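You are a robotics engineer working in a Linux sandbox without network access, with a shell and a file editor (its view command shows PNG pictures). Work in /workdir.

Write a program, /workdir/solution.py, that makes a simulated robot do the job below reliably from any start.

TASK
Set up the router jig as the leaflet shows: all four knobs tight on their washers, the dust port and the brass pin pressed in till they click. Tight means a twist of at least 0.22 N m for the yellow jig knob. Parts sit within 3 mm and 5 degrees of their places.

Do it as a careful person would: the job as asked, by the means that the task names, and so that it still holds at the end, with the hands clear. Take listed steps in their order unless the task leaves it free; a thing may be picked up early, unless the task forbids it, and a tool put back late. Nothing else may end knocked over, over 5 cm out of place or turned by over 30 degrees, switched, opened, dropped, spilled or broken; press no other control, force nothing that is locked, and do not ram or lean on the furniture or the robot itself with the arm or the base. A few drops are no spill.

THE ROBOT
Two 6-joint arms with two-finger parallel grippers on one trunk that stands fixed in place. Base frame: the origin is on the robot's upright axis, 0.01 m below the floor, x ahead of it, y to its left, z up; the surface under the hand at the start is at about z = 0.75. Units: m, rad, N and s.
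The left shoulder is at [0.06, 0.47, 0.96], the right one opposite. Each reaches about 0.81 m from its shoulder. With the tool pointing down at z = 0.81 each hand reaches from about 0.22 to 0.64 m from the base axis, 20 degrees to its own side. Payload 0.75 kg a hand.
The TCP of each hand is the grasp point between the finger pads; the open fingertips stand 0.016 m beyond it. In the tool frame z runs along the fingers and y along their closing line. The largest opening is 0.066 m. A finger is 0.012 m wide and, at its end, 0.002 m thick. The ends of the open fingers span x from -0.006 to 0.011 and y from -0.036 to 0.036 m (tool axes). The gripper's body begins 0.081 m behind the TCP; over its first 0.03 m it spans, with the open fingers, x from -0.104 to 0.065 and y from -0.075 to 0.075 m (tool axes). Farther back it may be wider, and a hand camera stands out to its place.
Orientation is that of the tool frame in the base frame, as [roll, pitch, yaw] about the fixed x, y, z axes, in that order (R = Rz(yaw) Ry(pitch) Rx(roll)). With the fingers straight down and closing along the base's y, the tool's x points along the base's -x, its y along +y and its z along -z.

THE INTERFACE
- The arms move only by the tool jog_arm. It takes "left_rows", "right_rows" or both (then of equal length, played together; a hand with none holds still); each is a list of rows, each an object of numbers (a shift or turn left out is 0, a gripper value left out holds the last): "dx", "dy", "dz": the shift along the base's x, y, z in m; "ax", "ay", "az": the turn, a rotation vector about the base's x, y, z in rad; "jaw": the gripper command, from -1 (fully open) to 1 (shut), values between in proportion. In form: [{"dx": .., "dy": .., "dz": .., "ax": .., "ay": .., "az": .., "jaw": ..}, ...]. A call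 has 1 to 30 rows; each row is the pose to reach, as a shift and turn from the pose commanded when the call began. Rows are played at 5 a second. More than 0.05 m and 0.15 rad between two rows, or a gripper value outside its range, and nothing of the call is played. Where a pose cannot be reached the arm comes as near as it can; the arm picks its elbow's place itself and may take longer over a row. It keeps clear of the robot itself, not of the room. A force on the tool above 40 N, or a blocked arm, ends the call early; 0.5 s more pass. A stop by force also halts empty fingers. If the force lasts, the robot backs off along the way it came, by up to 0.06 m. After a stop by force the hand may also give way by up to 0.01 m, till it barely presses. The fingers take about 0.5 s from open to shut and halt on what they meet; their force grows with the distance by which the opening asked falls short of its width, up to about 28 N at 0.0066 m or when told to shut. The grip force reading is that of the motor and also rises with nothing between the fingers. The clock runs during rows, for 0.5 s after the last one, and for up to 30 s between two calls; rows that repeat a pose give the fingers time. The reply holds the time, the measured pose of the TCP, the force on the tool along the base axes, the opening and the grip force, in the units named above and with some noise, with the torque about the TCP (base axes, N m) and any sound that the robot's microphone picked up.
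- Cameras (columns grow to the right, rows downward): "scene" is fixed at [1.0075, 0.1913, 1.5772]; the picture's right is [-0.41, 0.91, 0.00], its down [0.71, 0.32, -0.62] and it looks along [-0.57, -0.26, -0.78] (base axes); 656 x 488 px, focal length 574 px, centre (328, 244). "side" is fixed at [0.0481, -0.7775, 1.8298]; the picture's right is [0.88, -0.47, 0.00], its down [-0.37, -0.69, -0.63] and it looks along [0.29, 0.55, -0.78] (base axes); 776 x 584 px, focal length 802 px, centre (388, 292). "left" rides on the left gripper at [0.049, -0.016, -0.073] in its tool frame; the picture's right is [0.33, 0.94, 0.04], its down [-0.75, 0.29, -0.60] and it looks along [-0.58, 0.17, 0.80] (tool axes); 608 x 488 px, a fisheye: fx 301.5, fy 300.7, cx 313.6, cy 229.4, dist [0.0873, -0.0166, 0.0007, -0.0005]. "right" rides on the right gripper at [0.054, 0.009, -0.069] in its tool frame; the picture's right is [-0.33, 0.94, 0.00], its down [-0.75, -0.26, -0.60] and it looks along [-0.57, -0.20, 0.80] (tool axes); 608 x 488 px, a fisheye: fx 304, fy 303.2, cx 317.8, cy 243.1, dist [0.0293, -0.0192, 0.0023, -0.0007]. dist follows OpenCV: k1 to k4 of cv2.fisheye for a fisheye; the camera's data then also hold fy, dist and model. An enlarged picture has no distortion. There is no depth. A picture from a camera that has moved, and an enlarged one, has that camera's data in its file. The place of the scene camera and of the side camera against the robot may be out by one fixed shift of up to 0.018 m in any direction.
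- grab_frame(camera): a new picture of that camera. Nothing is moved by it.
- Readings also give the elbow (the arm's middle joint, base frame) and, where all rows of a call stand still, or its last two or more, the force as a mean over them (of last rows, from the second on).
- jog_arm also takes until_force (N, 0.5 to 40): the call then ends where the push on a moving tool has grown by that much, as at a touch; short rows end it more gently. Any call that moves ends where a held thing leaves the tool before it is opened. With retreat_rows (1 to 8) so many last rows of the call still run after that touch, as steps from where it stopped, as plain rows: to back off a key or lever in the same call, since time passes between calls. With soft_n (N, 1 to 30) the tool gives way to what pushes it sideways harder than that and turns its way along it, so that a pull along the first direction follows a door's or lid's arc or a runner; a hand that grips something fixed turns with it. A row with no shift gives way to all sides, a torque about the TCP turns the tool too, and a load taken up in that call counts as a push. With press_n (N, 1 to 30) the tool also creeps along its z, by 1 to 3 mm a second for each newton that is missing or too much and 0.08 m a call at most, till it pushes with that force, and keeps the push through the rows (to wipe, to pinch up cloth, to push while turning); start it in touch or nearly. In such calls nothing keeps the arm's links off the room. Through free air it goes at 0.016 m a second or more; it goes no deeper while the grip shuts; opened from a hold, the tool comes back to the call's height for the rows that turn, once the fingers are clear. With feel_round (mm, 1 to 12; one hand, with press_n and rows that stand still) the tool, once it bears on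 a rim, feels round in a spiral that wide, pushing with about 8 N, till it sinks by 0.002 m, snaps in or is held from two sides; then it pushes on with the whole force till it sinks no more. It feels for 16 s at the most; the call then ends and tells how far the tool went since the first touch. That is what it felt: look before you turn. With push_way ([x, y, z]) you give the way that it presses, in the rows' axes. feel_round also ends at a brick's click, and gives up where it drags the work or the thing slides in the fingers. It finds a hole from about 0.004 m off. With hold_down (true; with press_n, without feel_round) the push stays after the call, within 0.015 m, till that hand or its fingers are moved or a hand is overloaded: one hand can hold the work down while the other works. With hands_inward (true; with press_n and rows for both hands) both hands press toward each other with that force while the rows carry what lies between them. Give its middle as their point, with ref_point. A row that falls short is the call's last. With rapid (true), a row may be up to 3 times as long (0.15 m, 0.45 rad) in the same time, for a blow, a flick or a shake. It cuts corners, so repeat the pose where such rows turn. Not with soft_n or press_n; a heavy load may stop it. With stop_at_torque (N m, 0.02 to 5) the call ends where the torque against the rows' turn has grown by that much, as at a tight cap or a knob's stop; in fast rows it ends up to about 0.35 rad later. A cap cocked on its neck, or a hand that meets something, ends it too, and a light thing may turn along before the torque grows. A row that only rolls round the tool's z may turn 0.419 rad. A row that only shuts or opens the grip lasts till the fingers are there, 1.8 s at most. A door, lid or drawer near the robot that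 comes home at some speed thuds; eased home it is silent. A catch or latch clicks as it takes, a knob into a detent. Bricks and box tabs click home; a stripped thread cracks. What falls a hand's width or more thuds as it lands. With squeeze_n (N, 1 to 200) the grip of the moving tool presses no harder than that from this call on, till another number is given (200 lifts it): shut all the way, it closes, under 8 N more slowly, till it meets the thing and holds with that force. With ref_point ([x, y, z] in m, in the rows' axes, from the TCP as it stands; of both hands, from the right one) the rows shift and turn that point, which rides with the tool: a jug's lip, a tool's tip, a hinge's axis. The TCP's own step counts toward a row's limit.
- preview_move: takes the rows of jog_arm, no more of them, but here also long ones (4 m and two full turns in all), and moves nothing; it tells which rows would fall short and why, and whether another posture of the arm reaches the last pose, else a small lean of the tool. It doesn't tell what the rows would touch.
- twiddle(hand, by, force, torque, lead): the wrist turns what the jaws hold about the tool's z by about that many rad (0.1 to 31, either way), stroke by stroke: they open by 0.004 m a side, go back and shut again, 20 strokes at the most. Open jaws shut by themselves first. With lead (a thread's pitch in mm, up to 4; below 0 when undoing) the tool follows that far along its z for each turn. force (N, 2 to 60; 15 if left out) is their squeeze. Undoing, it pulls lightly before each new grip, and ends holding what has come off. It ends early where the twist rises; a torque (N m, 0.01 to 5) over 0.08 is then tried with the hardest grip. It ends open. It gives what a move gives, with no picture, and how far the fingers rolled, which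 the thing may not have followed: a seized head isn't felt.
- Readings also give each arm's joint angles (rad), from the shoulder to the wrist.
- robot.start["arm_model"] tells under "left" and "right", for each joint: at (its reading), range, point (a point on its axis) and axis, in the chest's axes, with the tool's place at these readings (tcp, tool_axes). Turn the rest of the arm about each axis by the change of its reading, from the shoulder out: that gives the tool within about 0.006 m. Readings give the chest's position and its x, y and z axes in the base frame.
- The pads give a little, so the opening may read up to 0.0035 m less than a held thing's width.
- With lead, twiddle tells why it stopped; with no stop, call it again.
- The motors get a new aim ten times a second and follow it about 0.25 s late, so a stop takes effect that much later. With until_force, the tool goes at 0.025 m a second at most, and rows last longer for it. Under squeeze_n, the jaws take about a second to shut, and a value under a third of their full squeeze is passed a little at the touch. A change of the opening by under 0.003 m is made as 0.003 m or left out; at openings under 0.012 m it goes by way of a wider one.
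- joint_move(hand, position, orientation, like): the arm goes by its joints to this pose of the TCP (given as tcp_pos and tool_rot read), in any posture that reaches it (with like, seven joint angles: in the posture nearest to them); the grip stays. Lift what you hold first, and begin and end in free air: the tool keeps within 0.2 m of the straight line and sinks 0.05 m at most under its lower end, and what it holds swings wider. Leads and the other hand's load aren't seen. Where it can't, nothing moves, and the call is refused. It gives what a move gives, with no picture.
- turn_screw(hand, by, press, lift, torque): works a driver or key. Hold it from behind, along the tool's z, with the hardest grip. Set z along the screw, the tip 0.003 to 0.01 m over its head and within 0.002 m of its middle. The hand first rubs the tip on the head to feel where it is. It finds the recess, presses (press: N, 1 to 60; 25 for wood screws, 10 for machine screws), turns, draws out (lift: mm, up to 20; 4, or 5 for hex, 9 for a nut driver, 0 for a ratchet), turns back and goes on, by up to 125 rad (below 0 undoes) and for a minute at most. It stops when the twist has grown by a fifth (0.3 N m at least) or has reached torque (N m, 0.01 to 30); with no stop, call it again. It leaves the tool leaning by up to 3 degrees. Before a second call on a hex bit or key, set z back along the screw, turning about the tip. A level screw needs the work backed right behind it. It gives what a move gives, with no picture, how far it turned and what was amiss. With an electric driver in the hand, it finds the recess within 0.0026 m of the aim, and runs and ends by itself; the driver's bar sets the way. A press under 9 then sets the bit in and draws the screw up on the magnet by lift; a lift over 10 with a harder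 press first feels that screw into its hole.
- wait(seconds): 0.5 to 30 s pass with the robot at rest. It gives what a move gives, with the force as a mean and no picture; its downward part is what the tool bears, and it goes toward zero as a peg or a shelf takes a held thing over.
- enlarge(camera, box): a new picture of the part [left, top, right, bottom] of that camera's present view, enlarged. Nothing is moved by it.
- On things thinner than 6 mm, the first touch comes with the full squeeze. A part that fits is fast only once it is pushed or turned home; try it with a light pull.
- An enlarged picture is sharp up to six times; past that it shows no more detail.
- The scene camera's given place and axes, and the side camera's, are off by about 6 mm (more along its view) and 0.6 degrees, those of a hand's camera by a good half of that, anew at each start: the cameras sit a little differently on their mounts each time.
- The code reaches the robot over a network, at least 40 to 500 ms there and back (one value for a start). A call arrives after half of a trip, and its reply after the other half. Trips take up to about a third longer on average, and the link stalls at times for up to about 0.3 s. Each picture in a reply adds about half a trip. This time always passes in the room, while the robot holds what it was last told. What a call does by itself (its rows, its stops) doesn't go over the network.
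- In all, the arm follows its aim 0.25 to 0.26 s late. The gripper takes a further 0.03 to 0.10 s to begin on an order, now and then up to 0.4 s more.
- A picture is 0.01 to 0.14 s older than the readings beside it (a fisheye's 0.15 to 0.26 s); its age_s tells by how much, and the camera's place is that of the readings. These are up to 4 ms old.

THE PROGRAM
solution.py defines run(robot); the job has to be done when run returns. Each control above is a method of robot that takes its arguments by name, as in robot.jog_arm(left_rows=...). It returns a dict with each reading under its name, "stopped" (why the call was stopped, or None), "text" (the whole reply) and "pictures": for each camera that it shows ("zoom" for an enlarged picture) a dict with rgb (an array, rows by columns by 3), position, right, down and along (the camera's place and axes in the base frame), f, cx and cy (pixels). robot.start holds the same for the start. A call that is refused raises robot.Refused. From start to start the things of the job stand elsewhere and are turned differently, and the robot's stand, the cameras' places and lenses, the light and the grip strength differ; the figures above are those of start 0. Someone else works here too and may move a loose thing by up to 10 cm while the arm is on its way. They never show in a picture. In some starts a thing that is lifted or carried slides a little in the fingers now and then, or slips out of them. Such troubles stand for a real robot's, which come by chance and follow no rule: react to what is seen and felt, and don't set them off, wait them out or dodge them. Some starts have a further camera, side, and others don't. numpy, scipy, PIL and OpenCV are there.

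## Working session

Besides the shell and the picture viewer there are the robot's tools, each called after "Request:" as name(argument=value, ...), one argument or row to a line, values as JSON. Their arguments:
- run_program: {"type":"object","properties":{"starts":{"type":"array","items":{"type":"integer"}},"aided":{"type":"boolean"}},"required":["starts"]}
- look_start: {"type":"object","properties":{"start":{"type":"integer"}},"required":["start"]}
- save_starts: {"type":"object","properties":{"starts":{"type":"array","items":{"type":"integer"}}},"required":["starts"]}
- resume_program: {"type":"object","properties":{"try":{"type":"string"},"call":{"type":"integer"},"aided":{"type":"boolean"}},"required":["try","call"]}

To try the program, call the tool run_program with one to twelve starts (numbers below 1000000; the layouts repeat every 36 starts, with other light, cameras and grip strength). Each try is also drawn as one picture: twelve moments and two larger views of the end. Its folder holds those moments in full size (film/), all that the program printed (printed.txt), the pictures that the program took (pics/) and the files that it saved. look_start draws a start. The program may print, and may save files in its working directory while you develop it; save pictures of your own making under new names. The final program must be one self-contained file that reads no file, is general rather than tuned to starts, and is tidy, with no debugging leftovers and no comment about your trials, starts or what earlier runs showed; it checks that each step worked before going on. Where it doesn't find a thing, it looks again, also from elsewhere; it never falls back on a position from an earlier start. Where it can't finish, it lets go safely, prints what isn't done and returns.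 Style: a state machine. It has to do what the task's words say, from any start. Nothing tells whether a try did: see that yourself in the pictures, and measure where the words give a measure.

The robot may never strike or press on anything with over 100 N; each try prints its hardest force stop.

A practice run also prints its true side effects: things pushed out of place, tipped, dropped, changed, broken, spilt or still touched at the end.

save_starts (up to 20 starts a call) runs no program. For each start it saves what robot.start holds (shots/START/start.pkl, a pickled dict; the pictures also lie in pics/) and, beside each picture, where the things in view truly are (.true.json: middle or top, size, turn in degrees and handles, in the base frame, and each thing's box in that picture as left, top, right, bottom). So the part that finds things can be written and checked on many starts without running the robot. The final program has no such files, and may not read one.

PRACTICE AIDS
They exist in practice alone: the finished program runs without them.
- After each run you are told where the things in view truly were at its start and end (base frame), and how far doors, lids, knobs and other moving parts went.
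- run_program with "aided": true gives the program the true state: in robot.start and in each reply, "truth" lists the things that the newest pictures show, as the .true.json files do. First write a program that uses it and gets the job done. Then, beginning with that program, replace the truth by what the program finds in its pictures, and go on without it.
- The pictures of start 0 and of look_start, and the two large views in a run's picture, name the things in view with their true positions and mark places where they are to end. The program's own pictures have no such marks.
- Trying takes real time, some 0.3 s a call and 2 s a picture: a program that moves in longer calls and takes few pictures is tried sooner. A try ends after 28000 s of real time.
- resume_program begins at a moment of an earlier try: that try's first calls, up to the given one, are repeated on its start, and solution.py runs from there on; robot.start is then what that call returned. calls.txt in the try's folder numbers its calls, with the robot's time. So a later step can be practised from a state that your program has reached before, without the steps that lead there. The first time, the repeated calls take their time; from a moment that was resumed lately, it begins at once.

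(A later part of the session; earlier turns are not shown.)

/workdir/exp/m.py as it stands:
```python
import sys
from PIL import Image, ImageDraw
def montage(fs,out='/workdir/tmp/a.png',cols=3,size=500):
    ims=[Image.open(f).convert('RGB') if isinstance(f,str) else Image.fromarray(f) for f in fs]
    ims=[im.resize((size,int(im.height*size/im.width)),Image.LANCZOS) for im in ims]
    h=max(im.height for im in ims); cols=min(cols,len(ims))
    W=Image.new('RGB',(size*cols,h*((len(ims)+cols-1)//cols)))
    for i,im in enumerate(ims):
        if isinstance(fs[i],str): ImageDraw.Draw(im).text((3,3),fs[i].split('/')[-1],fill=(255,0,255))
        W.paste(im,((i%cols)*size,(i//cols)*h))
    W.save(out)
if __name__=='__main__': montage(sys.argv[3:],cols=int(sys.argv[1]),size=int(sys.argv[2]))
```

```bash
cd /workdir; cat src/g_room.py src/h_site.py src/j_plan.py src/l_hands.py
```

```text
# ---------------------------------------------------------------- clearance, travel and viewpoints

PLATFORM = lattice((-0.2, 0.19), (-0.62, 0.62), (0.875,))
SPAN = 0.595


@functools.lru_cache(maxsize=None)
def hand_points(opening_mm):
    """Points on the gripper in groups, each with the room it needs beside and below it."""
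    def outlines(levels, count):
        points = []
        for z, side in itertools.product(levels, (1, -1)):
            a, _, b, _ = finger_section(z, opening_mm * MM, side)
            points.append(lattice(np.linspace(a[0], b[0], count), (a[1], b[1]), (z,)))
        return np.concatenate(points) * MM

    body = lattice(np.linspace(-100, 62, 6), np.linspace(-70, 70, 5), (-81,))
    back = np.r_[lattice((-100, 0, 62), (-70, 0, 70), (-111,)), lattice((-50, 50), (-50, 50), (-160, -220))]
    camera = lattice((42, 64), (-28, 0, 28), (-60,))
    return [(outlines((TIP, 12, 6, 0), 3), 2, 0.8), (outlines((-8, -16, -26, -38, -52, -66), 4), 5, 3),
            (np.r_[body, back, camera] * MM, 16, 6)]


class Relief:
    """The height of everything that stands on the table, seen from above."""

    CELL, CORNER, SIZE = 2 * MM, np.array([-0.05, -0.9]), (500, 900)

    def __init__(self, floor, clouds):
        heights = np.full(self.SIZE, floor, np.float32)
        for cloud in sorted(clouds, key=lambda c: c[:, 2].max()):
            outline = cv2.convexHull(((cloud[:, :2] - self.CORNER) / self.CELL * 8).astype(np.int32)[:, ::-1].copy())
            cv2.fillConvexPoly(heights, outline, float(cloud[:, 2].max()), shift=3)
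        self.layers = {0: heights}

    def height(self, points, beside=0):
        """The greatest height within so many millimetres of each point."""
        if beside not in self.layers:
            size = 2 * round(beside * MM / self.CELL) + 1
            self.layers[beside] = cv2.dilate(self.layers[0], cv2.getStructuringElement(cv2.MORPH_ELLIPSE, (size, size)))
        cells = np.clip(np.rint((points[..., :2] - self.CORNER) / self.CELL).astype(int), 0, np.array(self.SIZE) - 1)
        return self.layers[beside][cells[..., 0], cells[..., 1]]

    def room(self, tools, opening, load=None, wider=0):
        """How far a gripper, and its load, could sink from each of these poses."""
        groups = hand_points(round(opening / MM)) + ([] if load is None else [(load, 4, 0)])
        room = np.full(len(tools), np.inf)
        for points, beside, below in groups:
            for part in np.array_split(np.arange(len(tools)), len(tools) // 1000 + 1):
                world = apply(tools[part], points)
                spare = (world[..., 2] - self.height(world, beside + wider)).min(-1) - below * MM
                room[part] = np.minimum(room[part], spare)
        return room


def raised(arm, T, rise):
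    """T higher by rise, and drawn in as far as the arm needs to get there."""
    wrist = T[..., :3, 3] - T[..., :3, 2] * WRIST + EZ * rise - arm.chain.shoulder
    out = wrist * [1, 1, 0]
    excess = np.maximum(1 - np.sqrt(np.maximum(SPAN ** 2 - wrist[..., 2] ** 2, 0.01)) / lengths(out), 0)
    return shifted(T, EZ * rise - out * excess[..., None])


def travel(arm, goal, relief, load=None, opening=None):
    """Takes the tool to the goal over whatever lies between, and no higher than needed."""
    start, widest = arm.tool, max(arm.width, opening or 0)
    routes = []
    for rise in np.arange(0, 0.3, 0.015):
        height = min(start[2, 3], goal[2, 3]) + rise
        ends = [[raised(arm, T, h) for h in np.arange(0.015, height - T[2, 3] + 1e-6, 0.015)] for T in (start, goal)]
        up, down = (arm.joints(np.array([T] + more)) for T, more in zip((start, goal), ends))
        up[0] = arm.reading
        count = int(np.max(np.abs(down[-1] - up[-1]) / [0.02, 0.02, 0.025, 0.06, 0.06, 0.08])) + 2
        across = np.linspace(up[-1], down[-1], count)
        path = np.r_[up[:-1], across, down[-2::-1]]
        if np.isnan(path).any() or (path[:, 4] > HIGHEST[4] + 0.08).any():
            continue
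        tools = arm.chain.tool(across + arm.offsets)
        away = np.minimum(*(lengths(tools[:, :2, 3] - T[:2, 3]) + 0.1 * np.abs(across - q).max(1)
                            for T, q in ((start, up[0]), (goal, down[0]))))
        near = relief.room(tools, widest, load)
        far = relief.room(tools, widest, load, wider=12) - 0.015
        routes.append((min(np.where(away < 0.015, near, far).min(), 0), -rise, np.r_[up[1:-1], across[::3], down[::-1]]))
        if routes[-1][0] == 0:
            break
    if not routes or max(r[0] for r in routes) < -0.012:
        raise Setback(f"no free way for the {arm.name} arm")
    path = max(routes, key=lambda r: r[:2])[2]
    last = np.linspace(path[-2], path[-1], 4)[1:]
    arm.follow(np.r_[path[:-1], last], opening)


def viewpoints(arm, targets, distances, relief, load=None):
    """Free poses from which the hand's camera faces the targets, and the share of them that each shows."""
    centre, mount = targets.mean(0), arm.mount
    outward = heading(centre - arm.chain.shoulder)
    turn, lean, swing, distance = lattice(np.arange(12) * 30 * DEG, np.array([-15, 0, 15, 30, 42]) * DEG,
                                          np.array([-20, 0, 20]) * DEG, distances).T
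    rotations = spin(EZ, outward) @ spin(EX, swing) @ spin(EY, -lean) @ spin(EZ, turn) @ DOWN
    spot = mount[:3, 3] + distance[:, None] * unit([-0.3, 0, 1])
    tools = pose(centre - (rotations @ spot[..., None])[..., 0], rotations)
    tools = tools[arm.reaches(tools, 0.06)]
    tools = tools[relief.room(tools, WIDEST, load, wider=12) > 0.015]
    local = (targets - tools[:, None, :3, 3]) @ tools[:, :3, :3]
    spots = arm.pixels(apply(inv(mount), local))
    shown = ((spots > arm.field[0] + 10) & (spots < arm.field[1] - 10)).all(-1)
    shown &= ~finger_shape(WIDEST).solids.hide(mount[:3, 3], local.reshape(-1, 3)).reshape(shown.shape)
    steepness = unit((tools @ mount)[:, :3, 3] - centre)[:, 2]
    return tools, shown.mean(1) * np.clip((steepness - 0.45) / 0.3, 0, 1)


# ---------------------------------------------------------------- what is known of the table

class Site:
    """Where the board, the base and the parts are believed to be."""

    def __init__(self, scale, board, base):
        self.scale, self.board, self.base = scale, board, base
        self.unit = scale * MM
        self.seats = seats_in_order()
        self.loose = []
        self.strays = []

    @property
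    def table(self):
        return self.board[2, 3] - BOARD_HEIGHT * self.unit

    def shape(self, kind):
        return shape_of(kind, self.scale)

    def goal(self, seat):
        return self.base @ pose(np.array(seat.spot) * self.unit)

    def middle(self, kind, T):
        corners = self.shape(kind).corners
        return apply(T, (corners.min(0) + corners.max(0)) / 2)

    def bodies(self, without=()):
        """The kind and the pose of everything on the board."""
        bodies = [(part.kind, part.T) for part in self.loose if part not in without]
        if BASE not in without:
            bodies += [(BASE, self.base)]
            bodies += [(seat.kind, self.goal(seat)) for seat in self.seats if seat.part and seat not in without]
        return bodies

    def solids(self, without=()):
        return sum((self.shape(kind).solids.at(T, 1.0 * MM) for kind, T in self.bodies(without)), Solids())

    def backdrop(self):
        """A stepped slope that stands for the leaflet and all else behind the board and the parts."""
        edge = self.shape(BOARD).corners[:, 1].max()
        reach = [np.array([[0, edge, 0]])] + [apply(inv(self.board) @ T, self.shape(k).corners) for k, T in self.bodies()]
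        reach = np.concatenate(reach + [apply(inv(self.board), np.reshape(self.strays, (-1, 3)))])
        clouds = []
        for x in np.arange(-0.66, 0.66, 0.03):
            foot = max(edge + 0.045, (reach[:, 1] + 0.02 - 0.3 * np.maximum(np.abs(reach[:, 0] - x) - 0.05, 0)).max())
            for z in (0.02, 0.05, 0.09, 0.13, 0.18, 0.23, 0.29):
                clouds.append(apply(self.board, lattice((x - 0.016, x + 0.016), (foot + 0.5 * (z - 0.02), 0.8), (z,))))
        return clouds

    def relief(self, without=()):
        bodies = [(BOARD, self.board)] + self.bodies(without)
        clouds = [apply(T, cloud) for kind, T in bodies for cloud in self.shape(kind).clouds]
        return Relief(self.table, clouds + self.backdrop() + [PLATFORM])


# ---------------------------------------------------------------- choosing grasps and places

HOP = 6.0
FINGER_GAPS = ((5.5 * MM, 0.0), (2.8 * MM, 2.0))


def alike(T, sides):
    """The poses that differ from T only by a turn that leaves the part looking the same."""
    return T @ flat((0, 0, 0), np.arange(sides) * 2 * np.pi / sides)


def settled(kind, T):
    """A round part that lies on its side is turned so that its x points up."""
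    if kind.sides == ROUND and abs(T[2, 2]) < 0.97:
        return T @ flat((0, 0, 0), heading(T[2, :2]))
    return T


def tool_costs(arm, tools, width, relief, rise=0.0, most_lean=58 * DEG):
    """How awkward each tool pose is, infinite where it can't be taken, and the opening to come with."""
    shape, tools = tools.shape[:-2], tools.reshape(-1, 4, 4)
    costs, openings = np.full(len(tools), np.inf), np.zeros(len(tools))
    wrists = lengths(tools[:, :3, 3] - tools[:, :3, 2] * WRIST - arm.chain.shoulder)
    index = np.flatnonzero((-tools[:, 2, 2] >= np.cos(most_lean)) & (np.abs(tools[:, 2, 1]) < 0.3) & (wrists < 0.61))
    q = arm.joints(np.array([tools[index], shifted(tools[index], EZ * (rise + 8 * MM))]))
    margin = np.minimum(q - LOWEST, HIGHEST - q).min((0, 2))
    index, q, margin = index[margin > 0], q[0, margin > 0], margin[margin > 0]
    base = (1.5 * (1 - tools[index, 2, 2] ** 2) + 6 * np.abs(tools[index, 2, 1]) + 3 * np.exp(-margin / 0.07)
            + 0.1 * np.abs(q[:, 3]) + 0.05 * np.abs(q[:, 5]))
    for gap, extra in FINGER_GAPS:
        opening = min(width + 2 * gap, WIDEST)
        todo = costs[index] > base + extra
        room = relief.room(tools[index[todo]], opening)
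        cost = np.where(room > -2 * MM, base[todo] + extra + np.maximum(-room, 0) / MM, np.inf)
        better = cost < costs[index[todo]]
        costs[index[todo][better]], openings[index[todo][better]] = cost[better], opening
    return costs.reshape(shape), openings.reshape(shape)


@dataclass
class Move:
    """A grasp of one arm on a part, with the part's pose as that grasp has it."""
    cost: float
    arm: Arm
    T: np.ndarray
    grasp: np.ndarray
    opening: float
    width: float


class Planner:
    """Finds how a part gets to its seat, or out of the way, with as few put-downs as can be."""

    def __init__(self, site, arms, part, seat=None, keep_off=()):
        self.site, self.arms, self.part, self.seat, self.kind = site, arms, part, seat, part.kind
        self.keep_off = list(keep_off)
        self.relief = site.relief(without=[part])
        self.grasps, self.widths, self.extra = grasps_of(self.kind, site.scale)

    def costs(self, arm, poses, grasps=None, **limits):
        """The costs and the openings by pose and grasp."""
        tools = poses[..., None, :, :] @ (self.grasps if grasps is None else grasps)
        costs, openings = tool_costs(arm, tools, self.widths.max(), self.relief, **limits)
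        return costs + (self.extra if grasps is None else 0), openings

    def seating(self, arm, grasps=None):
        goals = alike(self.site.goal(self.seat), self.kind.sides)
        if self.kind is KNOB:
            goals = alike(self.site.goal(self.seat), ROUND)
            return goals, self.costs(arm, shifted(goals, EZ * self.seat.depth * self.site.unit), grasps, most_lean=4 * DEG)
        return goals, self.costs(arm, goals, grasps, rise=self.seat.depth * self.site.unit)

    def rests(self):
        """Free level places on the board, each as a group of equal poses, and their costs."""
        site, kind, shape = self.site, self.kind, self.site.shape(self.kind)
        upright = kind.rest[2, 2] > 0.9
        rest = pose(rotation=kind.rest)
        rest = shifted(rest, -site.middle(kind, rest) * [1, 1, 0] - EZ * apply(rest, shape.corners)[:, 2].min())
        turns = 1 if upright and kind.sides > 1 else 24 if kind is FENCE else 12
        step = 0.015 if kind is FENCE else 0.025 if turns == 1 else 0.035
        x, y, yaw = lattice(np.arange(-0.39, 0.391, step), np.arange(-0.135, 0.14, step), np.arange(turns) / turns).T
        poses = site.board @ flat(np.c_[x, y, 0 * x] * site.scale, yaw * 2 * np.pi) @ rest
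        probes = shape.points[::max(1, len(shape.points) // 80)]
        core = apply(poses, site.middle(kind, np.eye(4)) * 0.3 + probes * (0.7 if kind is FENCE else 1.0))
        level_ = site.board[2, 3]
        inside = (np.abs(apply(inv(site.board), core.reshape(-1, 3))[:, :2]) < np.array([412, 157]) * site.unit).all(1)
        poses = poses[inside.reshape(core.shape[:2]).all(1)]
        points = apply(poses, probes)
        banned = Relief(0, self.keep_off)
        free = [(self.relief.height(points, gap).max(1) < level_ + MM) & (banned.height(points, gap).max(1) == 0)
                for gap in (8, 20)]
        costs = (1.5 * ~free[1] + 2 * lengths(poses[:, :2, 3] - self.part.T[:2, 3]))[free[0]]
        poses = poses[free[0]]
        if len(poses) > 500:
            chosen = np.random.default_rng(self.part.failures).permutation(len(poses))[:500]
            poses, costs = poses[chosen], costs[chosen]
        return poses[:, None] @ alike(np.eye(4), ROUND if turns == 1 else 1), costs

    def onward(self):
        """What is left to pay from each resting place, and from each arm's each grasp if it is put down."""
        poses, place_costs = self.rests
        if not len(poses):
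            return place_costs, [np.full(len(self.grasps), np.inf) for _ in self.arms]
        tables = [self.costs(arm, poses)[0].min(1) for arm in self.arms]
        direct = [self.seating(arm)[1][0].min(0) for arm in self.arms] if self.seat else None
        left, by_grasp = place_costs, direct
        for _ in range(3 if self.seat else 1):
            if self.seat:
                left = place_costs + HOP + np.min([(t + g).min(1) for t, g in zip(tables, by_grasp)], axis=0)
            via = [(table + left[:, None]).min(0) for table in tables]
            by_grasp = np.minimum(direct, via) if self.seat else via
        return left, via

    def picks(self, T):
        """The ways to take the part up from T, the best first."""
        poses = alike(settled(self.kind, T), self.kind.sides)
        starts = [self.costs(arm, poses) for arm in self.arms]
        rests = [self.seating(arm)[1][0].min(0) if self.seat else np.inf for arm in self.arms]
        if min((costs + rest).min() for (costs, _), rest in zip(starts, rests)) > HOP + 2:
            rests = [np.minimum(rest, via) for rest, via in zip(rests, self.onward[1])]
        moves = []
        for arm, (costs, openings), rest in zip(self.arms, starts, rests):
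            totals = costs + rest
            for v, g in zip(*np.unravel_index(np.argsort(totals, axis=None)[:40], totals.shape)):
                if np.isfinite(totals[v, g]):
                    moves.append(Move(totals[v, g], arm, poses[v], self.grasps[g], openings[v, g], self.widths[g]))
        return sorted(moves, key=lambda move: move.cost)

    def destination(self, arm, grasp, allow_seat=True):
        """Where to take the part that is held so: its pose, the opening to leave with, and whether it is the seat."""
        best = (np.inf, None, None, False)
        if self.seat and allow_seat:
            goals, (costs, openings) = self.seating(arm, grasp[None])
            best = (costs.min(), goals[costs.argmin()], openings.flat[costs.argmin()], True)
        if best[0] > HOP + 2 and len(self.rests[0]):
            poses = self.rests[0]
            costs, openings = self.costs(arm, poses, grasp[None])
            costs = costs[..., 0] + np.minimum(self.onward[0], 60 + self.rests[1])[:, None]
            k = np.unravel_index(costs.argmin(), costs.shape)
            best = min(best, (costs[k], poses[k], openings[k][0], False), key=lambda option: option[0])
        return best[1:] if np.isfinite(best[0]) else None


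# ---------------------------------------------------------------- handling the parts

HOVER = 0.03


class Hands:
    """What the arms can do on the site."""

    def __init__(self, arms, site):
        self.arms, self.site = arms, site
        self.arm = None
        self.part = self.grasp = None

    def park(self, arm, relief):
        travel(arm, pose(arm.chain.shoulder + [0.27, -0.04 * arm.chain.side, 0.1], DOWN), relief, opening=WIDEST)

    def use(self, arm):
        """Makes this the working arm; the other one goes out of its way."""
        if self.arm not in (None, arm):
            self.park(self.arm, self.site.relief())
        self.arm = arm

    @property
    def held_pose(self):
        return self.arm.tool @ inv(self.grasp)

    def in_the_way(self, without=()):
        """What may hide something from the working arm's camera."""
        solids = self.site.solids([*without, self.part])
        if self.part and self.part not in without:
            solids += self.site.shape(self.part.kind).solids.at(self.held_pose, 1.5 * MM)
        return solids

    def go(self, goal, opening=None):
        load = apply(inv(self.grasp), self.site.shape(self.part.kind).points) if self.part else None
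        travel(self.arm, goal, self.site.relief(without=[self.part]), load, opening)

    # ------------------------------------------------------------ seeing

    def see(self, kind, T, radius, prior, without=()):
        """Where a part that is expected near T is, by a new picture; None if it doesn't show there."""
        shape, hiding = self.site.shape(kind), self.in_the_way(without)
        view = self.arm.look(apply(T, shape.points), radius + 3 * MM)
        fit = refine(shape, T, [view], prior, 20, hiding)
        if fit.support < 0.7:
            fit = max(fit, locate(shape, [T], view, prior, radius, hiding), key=lambda f: f.support)
        trace("see", kind.name, view, shape, T, fit, hiding)
        return fit.T if fit.support > 0.45 else None

    def see_base(self):
        """Measures the base anew, as the working arm has it now."""
        site = self.site
        hiding = self.in_the_way([BASE])
        for seat in site.seats:
            if seat.part:
                hiding += site.shape(seat.kind).solids.at(site.goal(seat), 1.2 * MM)
        shape, prior = site.shape(BASE), doubt([5 * MM, 5 * MM, 2 * MM], [0.003, 0.003, 0.03])
        view = self.arm.look(apply(site.base, shape.points), 5 * MM)
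        fit = refine(shape, site.base, [view], prior, 20, hiding)
        trace("see", "base", view, shape, site.base, fit, hiding)
        return fit.T if fit.support > 0.5 and fit.points > 40 else None

    def see_held(self):
        """Measures how the part lies in the fingers."""
        kind = self.part.kind
        T = self.see(kind, self.held_pose, 5 * MM, doubt(3 * MM, 0.1), without=[self.part])
        if T is None:
            raise Setback(f"the {kind.name} doesn't show in the fingers")
        self.grasp = inv(T) @ self.arm.tool

    # ------------------------------------------------------------ taking and putting down

    def pick(self, part, move):
        arm, kind = move.arm, part.kind
        self.use(arm)
        self.go(raised(arm, move.T @ move.grasp, HOVER), move.opening)
        T = self.see(kind, move.T, 8 * MM, doubt([6 * MM, 6 * MM, 2 * MM], [0.05, 0.05, 0.15]), without=[part])
        if T is None:
            raise Setback(f"the {kind.name} is not where it was")
        part.T = T
        goal = T @ move.grasp
        arm.glide(shifted(goal, EZ * 12 * MM))
        arm.trim(shifted(goal, EZ * 12 * MM), PAD_CENTRE, 0.8 * MM, 2)
        arm.glide(goal, 4 * MM)
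        arm.trim(goal, PAD_CENTRE, 0.7 * MM, 2)
        trace("grip at", step_between(arm.tool, goal))
        arm.grip(0)
        trace("width", arm.width, move.width, arm.reply[arm.name + "_grasp_force"])
        if not -5 * MM < arm.width - move.width < 7 * MM:
            arm.grip(move.opening)
            arm.glide(raised(arm, arm.tool, HOVER))
            raise Setback(f"the fingers missed the {kind.name}")
        self.part, self.grasp = part, inv(T) @ arm.tool
        arm.glide(raised(arm, arm.tool, HOVER), 6 * MM)
        self.see_held()

    def release(self, opening, rise=HOVER):
        arm = self.arm
        arm.grip(opening)
        self.part.T, self.part = self.held_pose, None
        arm.glide(raised(arm, arm.tool, rise), 8 * MM)

    def put(self, T, opening):
        """Sets the held part down on the board."""
        arm = self.arm
        self.go(raised(arm, T @ self.grasp, 0.02))
        self.see_held()
        arm.glide(shifted(T @ self.grasp, EZ * 8 * MM))
        arm.glide(shifted(T @ self.grasp, -EZ * MM), 3 * MM)
        trace("put at", step_between(self.held_pose, T))
        part = self.part
        self.release(opening)
        part.T = T

    def line_up(self, seat, goal):
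        """Brings the held part just over its guide; gives the tool's pose with the part seated."""
        arm, site = self.arm, self.site
        on_base, depth = inv(site.base) @ goal, seat.depth * site.unit
        self.go(raised(arm, goal @ self.grasp, depth + 0.016))
        self.see_held()
        for gap, tolerance in ((9 * MM, 0.8 * MM), (4.5 * MM, 0.35 * MM)):
            base = self.see_base()
            if base is None:
                raise Setback("the base is not where it was")
            seated = base @ on_base @ self.grasp
            above = shifted(seated, EZ * (depth + gap))
            arm.glide(above, 4 * MM)
            arm.trim(above, inv(self.grasp)[:3, 3], tolerance)
            trace("above", step_between(self.held_pose, above @ inv(self.grasp)))
        site.base = flat(np.r_[base[:2, 3], site.base[2, 3]], heading(base[:, 0]))
        return seated
```

```bash
cd /workdir; cat exp/x.py exp/e5.py exp/dev.py exp/build.sh exp/e4.py
```

```text
# ---- dev helpers
import pickle, os, time
np.set_printoptions(suppress=True,precision=2,linewidth=170)
def truth(name):
    T=pickle.load(open('/workdir/tmp/truth.pkl','rb'))
    s=int(os.getcwd().split('start')[-1].split('_')[0])%36
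    return [t for t in T[s] if name in t['name']]
def pack(v):
    a,p,q,w=v.source
    return (a.name,{**p,'rgb':cv2.imencode('.jpg',p['rgb'],[1,97])[1]},q,w)
MOVES=[]
_follow=Arm.follow
def follow(self,path,opening=None):
    q0=self.reading; _follow(self,path,opening); MOVES.append((self.name,q0,np.array(path[-1]),self.reading,self.aim,self.ways,len(path)))
Arm.follow=follow
def park(arm,relief):
    travel(arm,pose(arm.chain.shoulder+[.27,-.04*arm.chain.side,.08],DOWN),relief)
NPIC=[0]
def trace(tag,*a):
    if tag=='see':
        name,view,shape,T,fit,hiding=a; NPIC[0]+=1
        print(f'  see#{NPIC[0]} {name} sup={fit.support:.2f} n={fit.points} d={step_between(T,fit.T)*1e3}')
        img=view.rgb.copy()
        for u in view.project(apply(fit.T,visible_outline(shape,fit.T,view,7,hiding)[0])): cv2.circle(img,(int(u[0]*16),int(u[1]*16)),16,(255,0,255),-1,cv2.LINE_AA,4)
        cv2.imwrite(f'see{NPIC[0]:03d}.jpg',img[...,::-1])
    else: print(' ',tag,*[x*1e3 if isinstance(x,np.ndarray) else round(x,4) if isinstance(x,float) else x for x in a])
KINDS={'pin':PIN,'port':PORT,'fence':FENCE,'comb':COMB,'washer':WASHER,'knob':KNOB}
def quick_setup(robot):
    "calibrate (truth gives first guesses), parts refined in the views"
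    arms=[Arm(robot,n) for n in('left','right')]; cal=Calibration(arms)
    sky=Relief(0.88,[PLATFORM]); b=truth('base')[0]
    B=flat([*b['centre'][:2],b['foot_top_z'][0]+.021],b['yaw']*DEG); cal.places=[np.r_[B[:3,3],b['yaw']*DEG]]
    for a in arms: park(a,sky)
    for a in arms:
        P=apply(B,lattice(np.linspace(-.15,.15,5),(-.08,0,.08),(0,.03)))
        tools,shown=viewpoints(a,P,[.22,.28,.34],sky); tools=tools[shown>.8*shown.max()]; Q=a.joints(tools)
        W=np.array([3,3,3,1.5,1.5,1]); got=[a.reading]; pick=[]; wide=[]
        for k in range(7):
            i=np.min([lengths((Q-g)*W) for g in got],0).argmax(); got.append(Q[i]); pick.append(i)
        while pick:
            i=min(pick,key=lambda i:np.abs(Q[i]-a.reading).max()); pick.remove(i)
            travel(a,tools[i],sky); v=a.look(P,.03)
            f=locate(base_shape(cal.scale),[B],v,doubt(.02,.1),.04); f=refine(base_shape(cal.scale),f.T,[v],doubt(.02,.1),12)
            if f.support>.65: cal.see_base(v,f.T)
            if len(wide)<2: wide.append(a.look(apply(a.tool,finger_shape(WIDEST).clouds[0].tolist()+finger_shape(WIDEST).clouds[2].tolist()),.01))
        cal.see_fingers(a,wide); park(a,sky)
    cal.solve(); print('cal',len(cal.sightings),cal.scale,cal.misses.std(),len(cal.mounts),(cal.places[0]-np.r_[B[:3,3],b['yaw']*DEG])*1e3)
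    sc=cal.scale; W=cal.base@inv(B); bd=truth('board')[0]
    site=Site(sc,W@flat([*bd['centre'][:2],B[2,3]-.022*sc],bd['yaw']*DEG),cal.base)
    for n,k in KINDS.items():
        for t in truth(n):
            R=spin(EZ,t['yaw']*DEG)
            if k in(PIN,PORT): R=R@k.rest
            T=pose(rotation=R); site.loose.append(Part(k,W@shifted(T,t['centre']-site.middle(k,T))))
    return arms,site
def confirm(h,part,arm):
    site=h.site; h.use(arm); sh=site.shape(part.kind); P=apply(part.T,sh.points[::6])
    tools,shown=viewpoints(arm,P,[.24 if part.kind is FENCE else .15],site.relief())
    h.go(tools[(-shown*4+.3*np.abs(arm.joints(tools)-arm.reading).max(1)).argmin()],WIDEST)
    v=arm.look(P,.03); c=site.middle(part.kind,part.T); n=2 if part.kind in(FENCE,COMB) else 24
    G=[turned(part.T,spin(EZ,k*2*np.pi/n),c) for k in range(1 if part.kind is WASHER else 4 if part.kind is KNOB else n)]
    f=locate(sh,G,v,doubt([.01,.01,.003],[.05,.05,.2]),.02,tries=6); trace('see',part.kind.name,v,sh,part.T,f,None); part.T=f.T
def bring(h,seat,part):
    for hop in range(4):
        pl=Planner(h.site,h.arms,part,seat); m=pl.picks(part.T)[0]; print('PICK',part.kind.name,m.arm.name,round(m.cost,1),'lean',np.degrees(np.arccos(-(m.T@m.grasp)[2,2])).round())
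        h.pick(part,m); T,opening,final=pl.destination(m.arm,h.grasp)
        if final: return h.line_up(seat,T),opening
        h.put(T,opening)
def state(h,seated,tag=''):
    a=h.arm; r=a.reply; print('  ',tag,'gap',step_between(seated,a.tool)*1e3,'F',r[a.name+'_wrist_force'],'M',r[a.name+'_moment'],'w',a.width,r['stopped'],[l for l in r['text'].split('\n') if 'sound' in l or 'heard' in l or 'click' in l])
def done(h,seat,opening,rise=HOVER):
    p=h.part; h.release(opening,rise); h.site.loose.remove(p); seat.part=p
    h.see(seat.kind,h.site.goal(seat) if seat.kind is not KNOB else p.T,.008,doubt(.005,.1),without=[seat,BASE])
def descend(h,seat,seated,steps,extra=0.):
    d=seat.depth*h.site.unit
    for z in steps: h.arm.glide(shifted(seated,EZ*z),.003); state(h,seated,f'z={z*1e3:.1f}')
def run(robot):
  try:
    s=int(os.getcwd().split('start')[-1].split('_')[0])%36
    arms,site=quick_setup(robot); h=Hands(arms,site); L,R=arms; S=site.seats
    def get(k,i): return [p for p in site.loose if p.kind is k][i]
    def near(k,arm): return min([p for p in site.loose if p.kind is k],key=lambda p:abs(norm(p.T[:2,3]-arm.chain.shoulder[:2])-.45))
    def plain(seat,part,arm):
        confirm(h,part,arm); seated,o=bring(h,seat,part); d=seat.depth*site.unit
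        descend(h,seat,seated,[d-.005,d/2,-.001]); done(h,seat,o,max(HOVER,d))
    def press(seat,part):
        confirm(h,part,L); seated,o=bring(h,seat,part); a=h.arm
        descend(h,seat,seated,[.007,.003,-.001])
        for n in (5,10,15,20,25):
            a.jog(np.zeros((8,6)),press_n=n,push_way=[0,0,-1]); state(h,seated,f'press {n}'); print(a.reply['text'][-400:] if n==5 else '')
            if 'click' in a.reply['text']: break
        done(h,seat,o)
    def knob(seat,part):
        confirm(h,part,R); seated,o=bring(h,seat,part); a=h.arm; d=seat.depth*site.unit
        descend(h,seat,seated,[d,d-.003,d-.006,d-.01])
        for i in range(5):
            a.note(robot.twiddle(hand=a.name,by=12.,torque=.3,lead=1.25,force=15)); a.aim=None; state(h,seated,'twiddle'); print(a.reply['text'][-500:] if i==0 else a.reply['text'][-250:])
            G=alike(a.tool@inv(h.grasp),24)[:4]; v=a.look(apply(G[0],site.shape(KNOB).points),.008); f=locate(site.shape(KNOB),G,v,doubt(.004,.1),.006); trace('see','knob',v,site.shape(KNOB),site.goal(seat),f,None)
        done(h,seat,o)
    if s==9:
        plain(S[3],near(COMB,L),L); plain(S[7],near(WASHER,R),R); knob(S[11],near(KNOB,R))
    if s==0: press(S[0],get(PIN,0))
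    if s==26:
        plain(S[1],get(FENCE,0),L); plain(S[5],near(WASHER,R),R); knob(S[9],near(KNOB,R)); press(S[2],get(PORT,0))
  finally: pickle.dump(MOVES,open('moves.pkl','wb'))
import glob,pickle,sys,time
for _f in sorted(glob.glob('/workdir/src/*.py')): exec(compile(open(_f).read(),_f,'exec'),globals())
sys.path.insert(0,'/workdir/exp')
from m import montage
np.set_printoptions(suppress=True,precision=2,linewidth=170)
TRUTH=pickle.load(open('/workdir/tmp/truth.pkl','rb'))
def tr(s,name): return [t for t in TRUTH[s%36] if name in t['name']]
def camT(p):
    u,_,vt=np.linalg.svd(np.c_[p['right'],p['down'],p['along']]); return pose(p['position'],u@vt)
def draw(view,items,img=None):
    img=view.rgb.copy() if img is None else img
    for it in items:
        sh,T=it[:2]; col=it[2] if len(it)>2 else (255,0,255)
        pts,_,_=visible_outline(sh,T,view,5)
        for u in view.project(apply(T,pts)): cv2.circle(img,(int(u[0]*16),int(u[1]*16)),16,col,-1,cv2.LINE_AA,4)
    return img
def bundle(make,P,free,obs,iters=3,prior=None,verbose=True):
    "obs: list of [view,T,(hiding)]; P: dict of params; refines P[free] and poses, via edge offsets"
    for it in range(iters):
        sh=make(P); k=len(free); S=np.eye(k)*4; b=np.zeros(k); rms=[]
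        alt=[]
        for n in free:
            Q=dict(P);Q[n]+=0.02; alt.append(make(Q))
        for o in obs:
            v=o[0]; f=refine(sh,o[1],[v],doubt(.02,.2),7,hiding=o[2] if len(o)>2 else None); o[1]=T=f.T
            pts,d,w=visible_outline(sh,T,v,3,o[2] if len(o)>2 else None)
            # edge index of each point
            a,bb=sh.edges[:,:3],sh.edges[:,3:6]; ab=bb-a
            t=np.clip(((pts[:,None]-a)*ab).sum(2)/((ab*ab).sum(1)+1e-18),0,1); e=np.linalg.norm(pts[:,None]-a-t[...,None]*ab,axis=2).argmin(1); t=t[np.arange(len(e)),e]
            W=apply(T,pts);px=v.project(W);nn=v.normals(W,d@T[:3,:3].T)
            off,st=edges_near(v,px,nn,6,1.0); wd=2.5 if it<iters-2 else 1.2
            vo=st*np.exp(-.5*(off/wd)**2); j=vo.argmax(1); r=off[np.arange(len(j)),j]; w=vo.max(1)*w
            J=v.slopes(W,nn,T[:3,3])
            Jp=np.array([((v.project(apply(T,s2.edges[e,:3]*(1-t[:,None])+s2.edges[e,3:6]*t[:,None]))-px)*nn).sum(1)/0.02 for s2 in alt]).T
            A=J.T@(J*w[:,None])+doubt(.05,.5);B=J.T@(Jp*w[:,None]);C=Jp.T@(Jp*w[:,None])
            Ai=np.linalg.inv(A); S+=C-B.T@Ai@B; b+=Jp.T@(w*r)-B.T@Ai@(J.T@(w*r)); rms.append((np.sqrt((w*r*r).sum()/w.sum()),f.support))
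        dp=np.linalg.solve(S,b)
        for n,x in zip(free,dp): P[n]+=x
    if verbose: print(np.mean(rms,0),' '.join(f"{n}={P[n]:.2f}({s:.2f})" for n,s in zip(free,np.sqrt(np.diag(np.linalg.inv(S))))))
    return P
def load(run):
    D=pickle.load(open(f'/workdir/runs/{run}/log.pkl','rb'))
    class R: start=D['start']
    arms={n:Arm(R,n) for n in('left','right')}
    for a,e in zip(arms.values(),D['errors']): a.errors=e
    views=[arms[n].view({**p,'rgb':cv2.imdecode(p['rgb'],1)},q,w) for n,p,q,w in D['views']]
    return D,arms,views
KINDS={'pin':PIN,'port':PORT,'fence':FENCE,'comb':COMB,'washer':WASHER,'knob':KNOB}
def truth_site(s,flip=(0,0)):
    b=tr(s,'base')[0]; bd=tr(s,'board')[0]; sc=bd['size'][0]/.84; z=b['foot_top_z'][0]
    site=Site(sc,flat([*bd['centre'][:2],z],bd['yaw']*DEG),flat([*b['centre'][:2],z+.022*sc],b['yaw']*DEG))
    for n,k in KINDS.items():
        for t in tr(s,n):
            R=spin(EZ,t['yaw']*DEG)
            if k in(PIN,PORT): R=R@spin(EZ,np.pi*flip[0])@k.rest
            T=pose(rotation=R); site.loose.append(Part(k,shifted(T,t['centre']-site.middle(k,T))))
    return site
def dummy_arms():
    class R: start=pickle.load(open('/workdir/shots/0/start.pkl','rb'))
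    return [Arm(R,n) for n in('left','right')]
#!/bin/bash
# usage: exp/build.sh [extra files...]  -> solution.py
cd /workdir; cat src/*.py "$@" > solution.py; python3 -m py_compile solution.py && wc -l solution.py
def run(robot):
    arms=[Arm(robot,n) for n in('left','right')]; cal=Calibration(arms)
    sky=Relief(0.9,[PLATFORM]); b=truth('base')[0]
    B=flat([*b['centre'][:2],b['foot_top_z'][0]+.021],b['yaw']*DEG); cal.places=[np.r_[B[:3,3],b['yaw']*DEG]]
    for a in arms: park(a,sky)
    views=[]
    for a in arms:
        mine=[]
        for x,y,d in((.33,.42,.36),(.56,.40,.36),(.58,.18,.36),(.32,.14,.36),(.5,0,.38)):
            c=np.array([x,-a.chain.side*y,.75]); P=c+lattice((-.1,0,.1),(-.1,0,.1),(0,))
            tools,shown=viewpoints(a,P,[d],sky)
            cost=-shown*4+.3*np.abs(a.joints(tools)-a.reading).max(1)-4*unit((tools@a.mount)[:,:3,3]-c)[:,2]
            travel(a,tools[cost.argmin()],sky); mine.append(a.look())
        cal.see_fingers(a,mine[:4])
        P=apply(B,lattice(np.linspace(-.15,.15,5),(-.08,0,.08),(0,.03)))
        tools,shown=viewpoints(a,P,[.22,.28,.34],sky); tools=tools[shown>.8*shown.max()]; Q=a.joints(tools)
        W=np.array([3,3,3,1.5,1.5,1]); got=[a.reading]; pick=[]
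        for k in range(6):
            i=np.min([lengths((Q-g)*W) for g in got],0).argmax(); got.append(Q[i]); pick.append(i)
        while pick:
            i=min(pick,key=lambda i:np.abs(Q[i]-a.reading).max()); pick.remove(i)
            travel(a,tools[i],sky); mine.append(a.look())
        park(a,sky); views+=mine
    t=time.process_time()
    for v in views:
        if v.sees(apply(B,lattice((-.15,0,.15),(-.08,.08),(0,)))).mean()<.6: continue
        f=locate(base_shape(cal.scale),[B],v,doubt(.02,.1),.035); f=refine(base_shape(cal.scale),f.T,[v],doubt(.02,.1),12)
        if f.support>.55: cal.see_base(v,f.T)
    cal.solve()
    print(len(cal.sightings),'scale',cal.scale,b['size'][0]/.3,'place',(cal.places[0]-np.r_[B[:3,3],b['yaw']*DEG])*1e3,'rms',cal.misses.std(),len(cal.mounts),'cpu',time.process_time()-t,time.process_time())
    for a in arms: print(a.errors*1e3)
    pickle.dump(dict(views=[pack(v) for v in views],errors=[a.errors for a in arms],scale=cal.scale,place=cal.places[0],moves=MOVES,start={k:v for k,v in robot.start.items()}),open('log.pkl','wb'))
```

```bash
cd /workdir; cat runs/008_start9/printed.txt | cut -c1-330; ls runs/008_start9 | head -60
```

```text
cal 14 0.980956485859007 1.787337535691452 2 [-1.93  1.67  2.3   4.04]
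  see#1 comb sup=0.88 n=302 d=[ 0.06  0.13 -3.37 -8.32  4.38  8.23]
PICK comb left 1.1 lean 20.0
  see#2 comb sup=0.89 n=569 d=[-1.13  0.23 -1.11 11.66 -0.88  3.37]
  grip at [-0.46  0.47  0.35  0.44  1.59  0.39]
  width 0.0521 0.053 32.3
  see#3 comb sup=0.88 n=523 d=[ 0.04  0.16  1.29  2.36 -0.33  3.03]
  see#4 comb sup=0.90 n=511 d=[-0.08 -0.07 -0.04  0.89  1.97  0.07]
  see#5 base sup=0.97 n=237 d=[-0.83  0.06 -0.06  2.26  0.38 -1.65]
  above [ 0.42 -0.31  0.2   1.64 -2.56  3.16]
  see#6 base sup=0.97 n=236 d=[-0.72  0.58 -0.53  3.22  0.44 -1.67]
  above [-0.07  0.2   0.54 -2.69  1.1  -2.98]
   z=33.8 gap [ 0.79  0.16 32.93 -2.97 -4.32  2.8 ] F [2.2, -3.4, 3.1] M [0.1, 0.12, -0.05] w 0.0521 None []
   z=19.4 gap [ 0.11 -0.26 20.71 -5.47 -0.48  4.45] F [2.4, -3.7, 2.2] M [0.06, 0.12, -0.03] w 0.0521 None []
   z=-1.0 gap [ 0.13 -0.79 -0.01 -2.39  3.42 -0.44] F [-12.0, 11.5, 4.7] M [-0.28, 0.01, -0.02] w 0.0521 None []
  see#7 comb sup=0.83 n=568 d=[-0.3  -0.48 -0.92  1.11  2.72 -0.69]
  see#8 washer sup=0.96 n=208 d=[-1.22  1.02 -4.81 13.56 -3.67 19.14]
PICK washer right 7.0 lean 5.0
  see#9 washer sup=0.93 n=392 d=[  0.04  -0.11   0.54 -10.11  -4.25   5.82]
  grip at [ 0.09 -0.09  0.46  0.77 -0.8   0.42]
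  width 0.0263 0.0275 33.3
  see#10 washer sup=0.83 n=366 d=[-0.38  0.09 -1.18 -2.61  1.02 30.66]
  see#11 washer sup=0.86 n=367 d=[ 0.   -0.1  -0.21 -2.24 -1.41  9.22]
  see#12 base sup=0.96 n=250 d=[-0.26  0.01 -0.3   1.48  2.59  3.08]
  above [ -1.45  -0.86  -1.84 -10.43  -0.13  -0.25]
  see#13 base sup=0.97 n=238 d=[ 0.38 -0.43 -0.36  1.01  1.55  1.94]
  above [-0.66  0.25 -0.63  0.85 -0.87  6.17]
   z=16.2 gap [-0.38  1.57 19.22  5.    0.81  1.97] F [5.0, 2.6, 10.1] M [-0.26, 0.24, -0.01] w 0.0263 None []
   z=10.6 gap [-0.15 -0.15  9.45  6.04 -0.96 -1.97] F [2.0, 3.4, 3.5] M [-0.16, 0.18, 0.06] w 0.0263 None []
   z=-1.0 gap [-0.88  0.38 -0.18 -0.79  3.58 -2.08] F [-8.0, -8.6, 5.4] M [-0.07, 0.2, 0.01] w 0.0263 None []
  see#14 washer sup=0.83 n=407 d=[ -0.53   0.97  -0.2   -5.98   6.7  -15.22]
  see#15 knob sup=0.78 n=236 d=[  -0.91   -1.41   -6.35    3.11    9.63 1051.98]
PICK knob right 0.2 lean 1.0
  see#16 knob sup=0.77 n=427 d=[-0.05  0.31 -0.45  2.17 16.91  2.19]
  grip at [ 0.36 -1.15  0.68 -3.53 -1.9   0.75]
  width 0.0346 0.0357 32.7
  see#17 knob sup=0.74 n=371 d=[-0.06  0.64  0.83 -8.39  2.39 -2.73]
  see#18 knob sup=0.73 n=373 d=[ 0.09  0.17 -0.15  7.21  1.98  5.71]
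  see#19 base sup=0.89 n=255 d=[-0.09 -0.74 -0.46  0.09  0.74  1.25]
  above [ 1.13 -0.39  0.59  1.64 -1.23 -4.36]
  see#20 base sup=0.86 n=253 d=[-1.26  0.24 -0.11  0.8   0.97  3.19]
  above [ 0.34  0.54  2.68  5.92 -1.33 -1.81]
   z=12.4 gap [-0.42 -0.49 12.21  3.73 -2.62 -3.8 ] F [12.2, 15.1, -2.2] M [-0.21, 0.08, -0.01] w 0.0346 None []
   z=9.4 gap [ 0.43 -0.62  8.16 -3.62  5.79  0.8 ] F [-2.7, -2.6, 1.2] M [-0.08, 0.06, 0.0] w 0.0346 None []
   z=6.4 gap [ 1.06 -0.77  6.66 -1.56  0.37  0.42] F [8.9, 9.2, -1.3] M [0.35, 0.57, 0.05] w 0.0346 None []
   z=2.4 gap [ 1.27 -0.5   6.33  1.55 -2.14  0.42] F [-2.8, -5.5, 7.6] M [-0.13, 0.41, 0.0] w 0.0346 None []
   twiddle gap [   -2.17    -4.47    11.29   -15.41   -14.91 -3015.72] F [4.5, 6.7, 0.9] M [-0.41, -0.07, 0.04] w 0.0401 the arm has no room for the strokes []
, 0.466, 1.2651]
right_tcp_pos: [0.4141, -0.0317, 0.8359]
right_tool_rot: [3.14, 0.009, 0.972]
right_wrist_force: [4.5, 6.7, 0.9]
right_moment: [-0.41, -0.07, 0.04]
right_grip_width: 0.0401
right_grasp_force: 12.2
right_joint angles: [0.892, 0.901, 0.0, 0.885, -0.002, 1.365, 3.061]
right_elbow: [0.2309, -0.2581, 1.099]
chest position: [0.0002, 0.0001, 0.96]
chest axes: [[1.0, 0.0, 0.0], [0.0, 1.0, 0.0], [0.0, 0.0, 1.0]]
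fingers rolled: 2.67
strokes: 5
stopped: the arm has no room for the strokes
  see#21 knob sup=0.75 n=406 d=[  0.59  -0.57   5.77   7.58  -6.13 -28.84]
   twiddle gap [   -2.43    -3.92    10.7    -11.22   -12.88 -2676.1 ] F [2.6, 3.2, -0.3] M [-0.05, -0.01, 0.07] w 0.0401 the arm has no room for the strokes []
0, 0.887, -0.005, 1.361, 2.724]
right_elbow: [0.2309, -0.2581, 1.099]
chest position: [0.0002, 0.0001, 0.96]
chest axes: [[1.0, 0.0, 0.0], [0.0, 1.0, 0.0], [0.0, 0.0, 1.0]]
fingers rolled: 0.384
strokes: 3
stopped: the arm has no room for the strokes
  see#22 knob sup=0.73 n=372 d=[ -0.03   0.15   5.89  11.07  -5.27 595.26]
   twiddle gap [   -1.92    -4.32    10.71   -25.4     -1.68 -3022.06] F [2.8, 6.1, 0.8] M [-0.35, -0.22, 0.0] w 0.0351 the arm has no room for the strokes []
0, 0.887, 0.009, 1.361, 3.061]
right_elbow: [0.2322, -0.2591, 1.0988]
chest position: [0.0002, 0.0001, 0.96]
chest axes: [[1.0, 0.0, 0.0], [0.0, 1.0, 0.0], [0.0, 0.0, 1.0]]
fingers rolled: 0.052
strokes: 3
stopped: the arm has no room for the strokes
  see#23 knob sup=0.77 n=329 d=[   0.6    -0.28    5.96   10.88   -3.44 -446.67]
   twiddle gap [   -3.16    -6.04     9.3    -43.36    -3.59 -3023.59] F [-7.0, -6.8, -0.1] M [0.13, -0.19, 0.02] w 0.0356 the arm has no room for the strokes []
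0, 0.892, 0.017, 1.365, 3.058]
right_elbow: [0.2322, -0.2591, 1.0988]
chest position: [0.0002, 0.0001, 0.96]
chest axes: [[1.0, 0.0, 0.0], [0.0, 1.0, 0.0], [0.0, 0.0, 1.0]]
fingers rolled: 0.052
strokes: 3
stopped: the arm has no room for the strokes
  see#24 knob sup=0.75 n=354 d=[  0.21  -0.75   5.66   6.86  -6.69 570.75]
   twiddle gap [   -2.18    -3.34    17.1    -28.64     9.59 -2684.2 ] F [0.6, 0.0, 1.0] M [0.1, -0.02, 0.05] w 0.0351 the arm has no room for the strokes []
.0, 0.873, 0.016, 1.379, 2.721]
right_elbow: [0.2319, -0.2601, 1.101]
chest position: [0.0002, 0.0001, 0.96]
chest axes: [[1.0, 0.0, 0.0], [0.0, 1.0, 0.0], [0.0, 0.0, 1.0]]
fingers rolled: 1.466
strokes: 4
stopped: the arm has no room for the strokes
  see#25 knob sup=0.43 n=324 d=[  0.16  -0.53   8.05 -40.22   9.35 -56.23]
  see#26 knob sup=0.79 n=385 d=[ -0.95  -3.98 -11.65  10.03 -26.23  -2.07]
calls.txt
film
film.png
moves.pkl
pics
printed.txt
see001.jpg
see002.jpg
see003.jpg
see004.jpg
see005.jpg
see006.jpg
see007.jpg
see008.jpg
see009.jpg
see010.jpg
see011.jpg
see012.jpg
see013.jpg
see014.jpg
see015.jpg
see016.jpg
see017.jpg
see018.jpg
see019.jpg
see020.jpg
see021.jpg
see022.jpg
see023.jpg
see024.jpg
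see025.jpg
see026.jpg
solution.py
```

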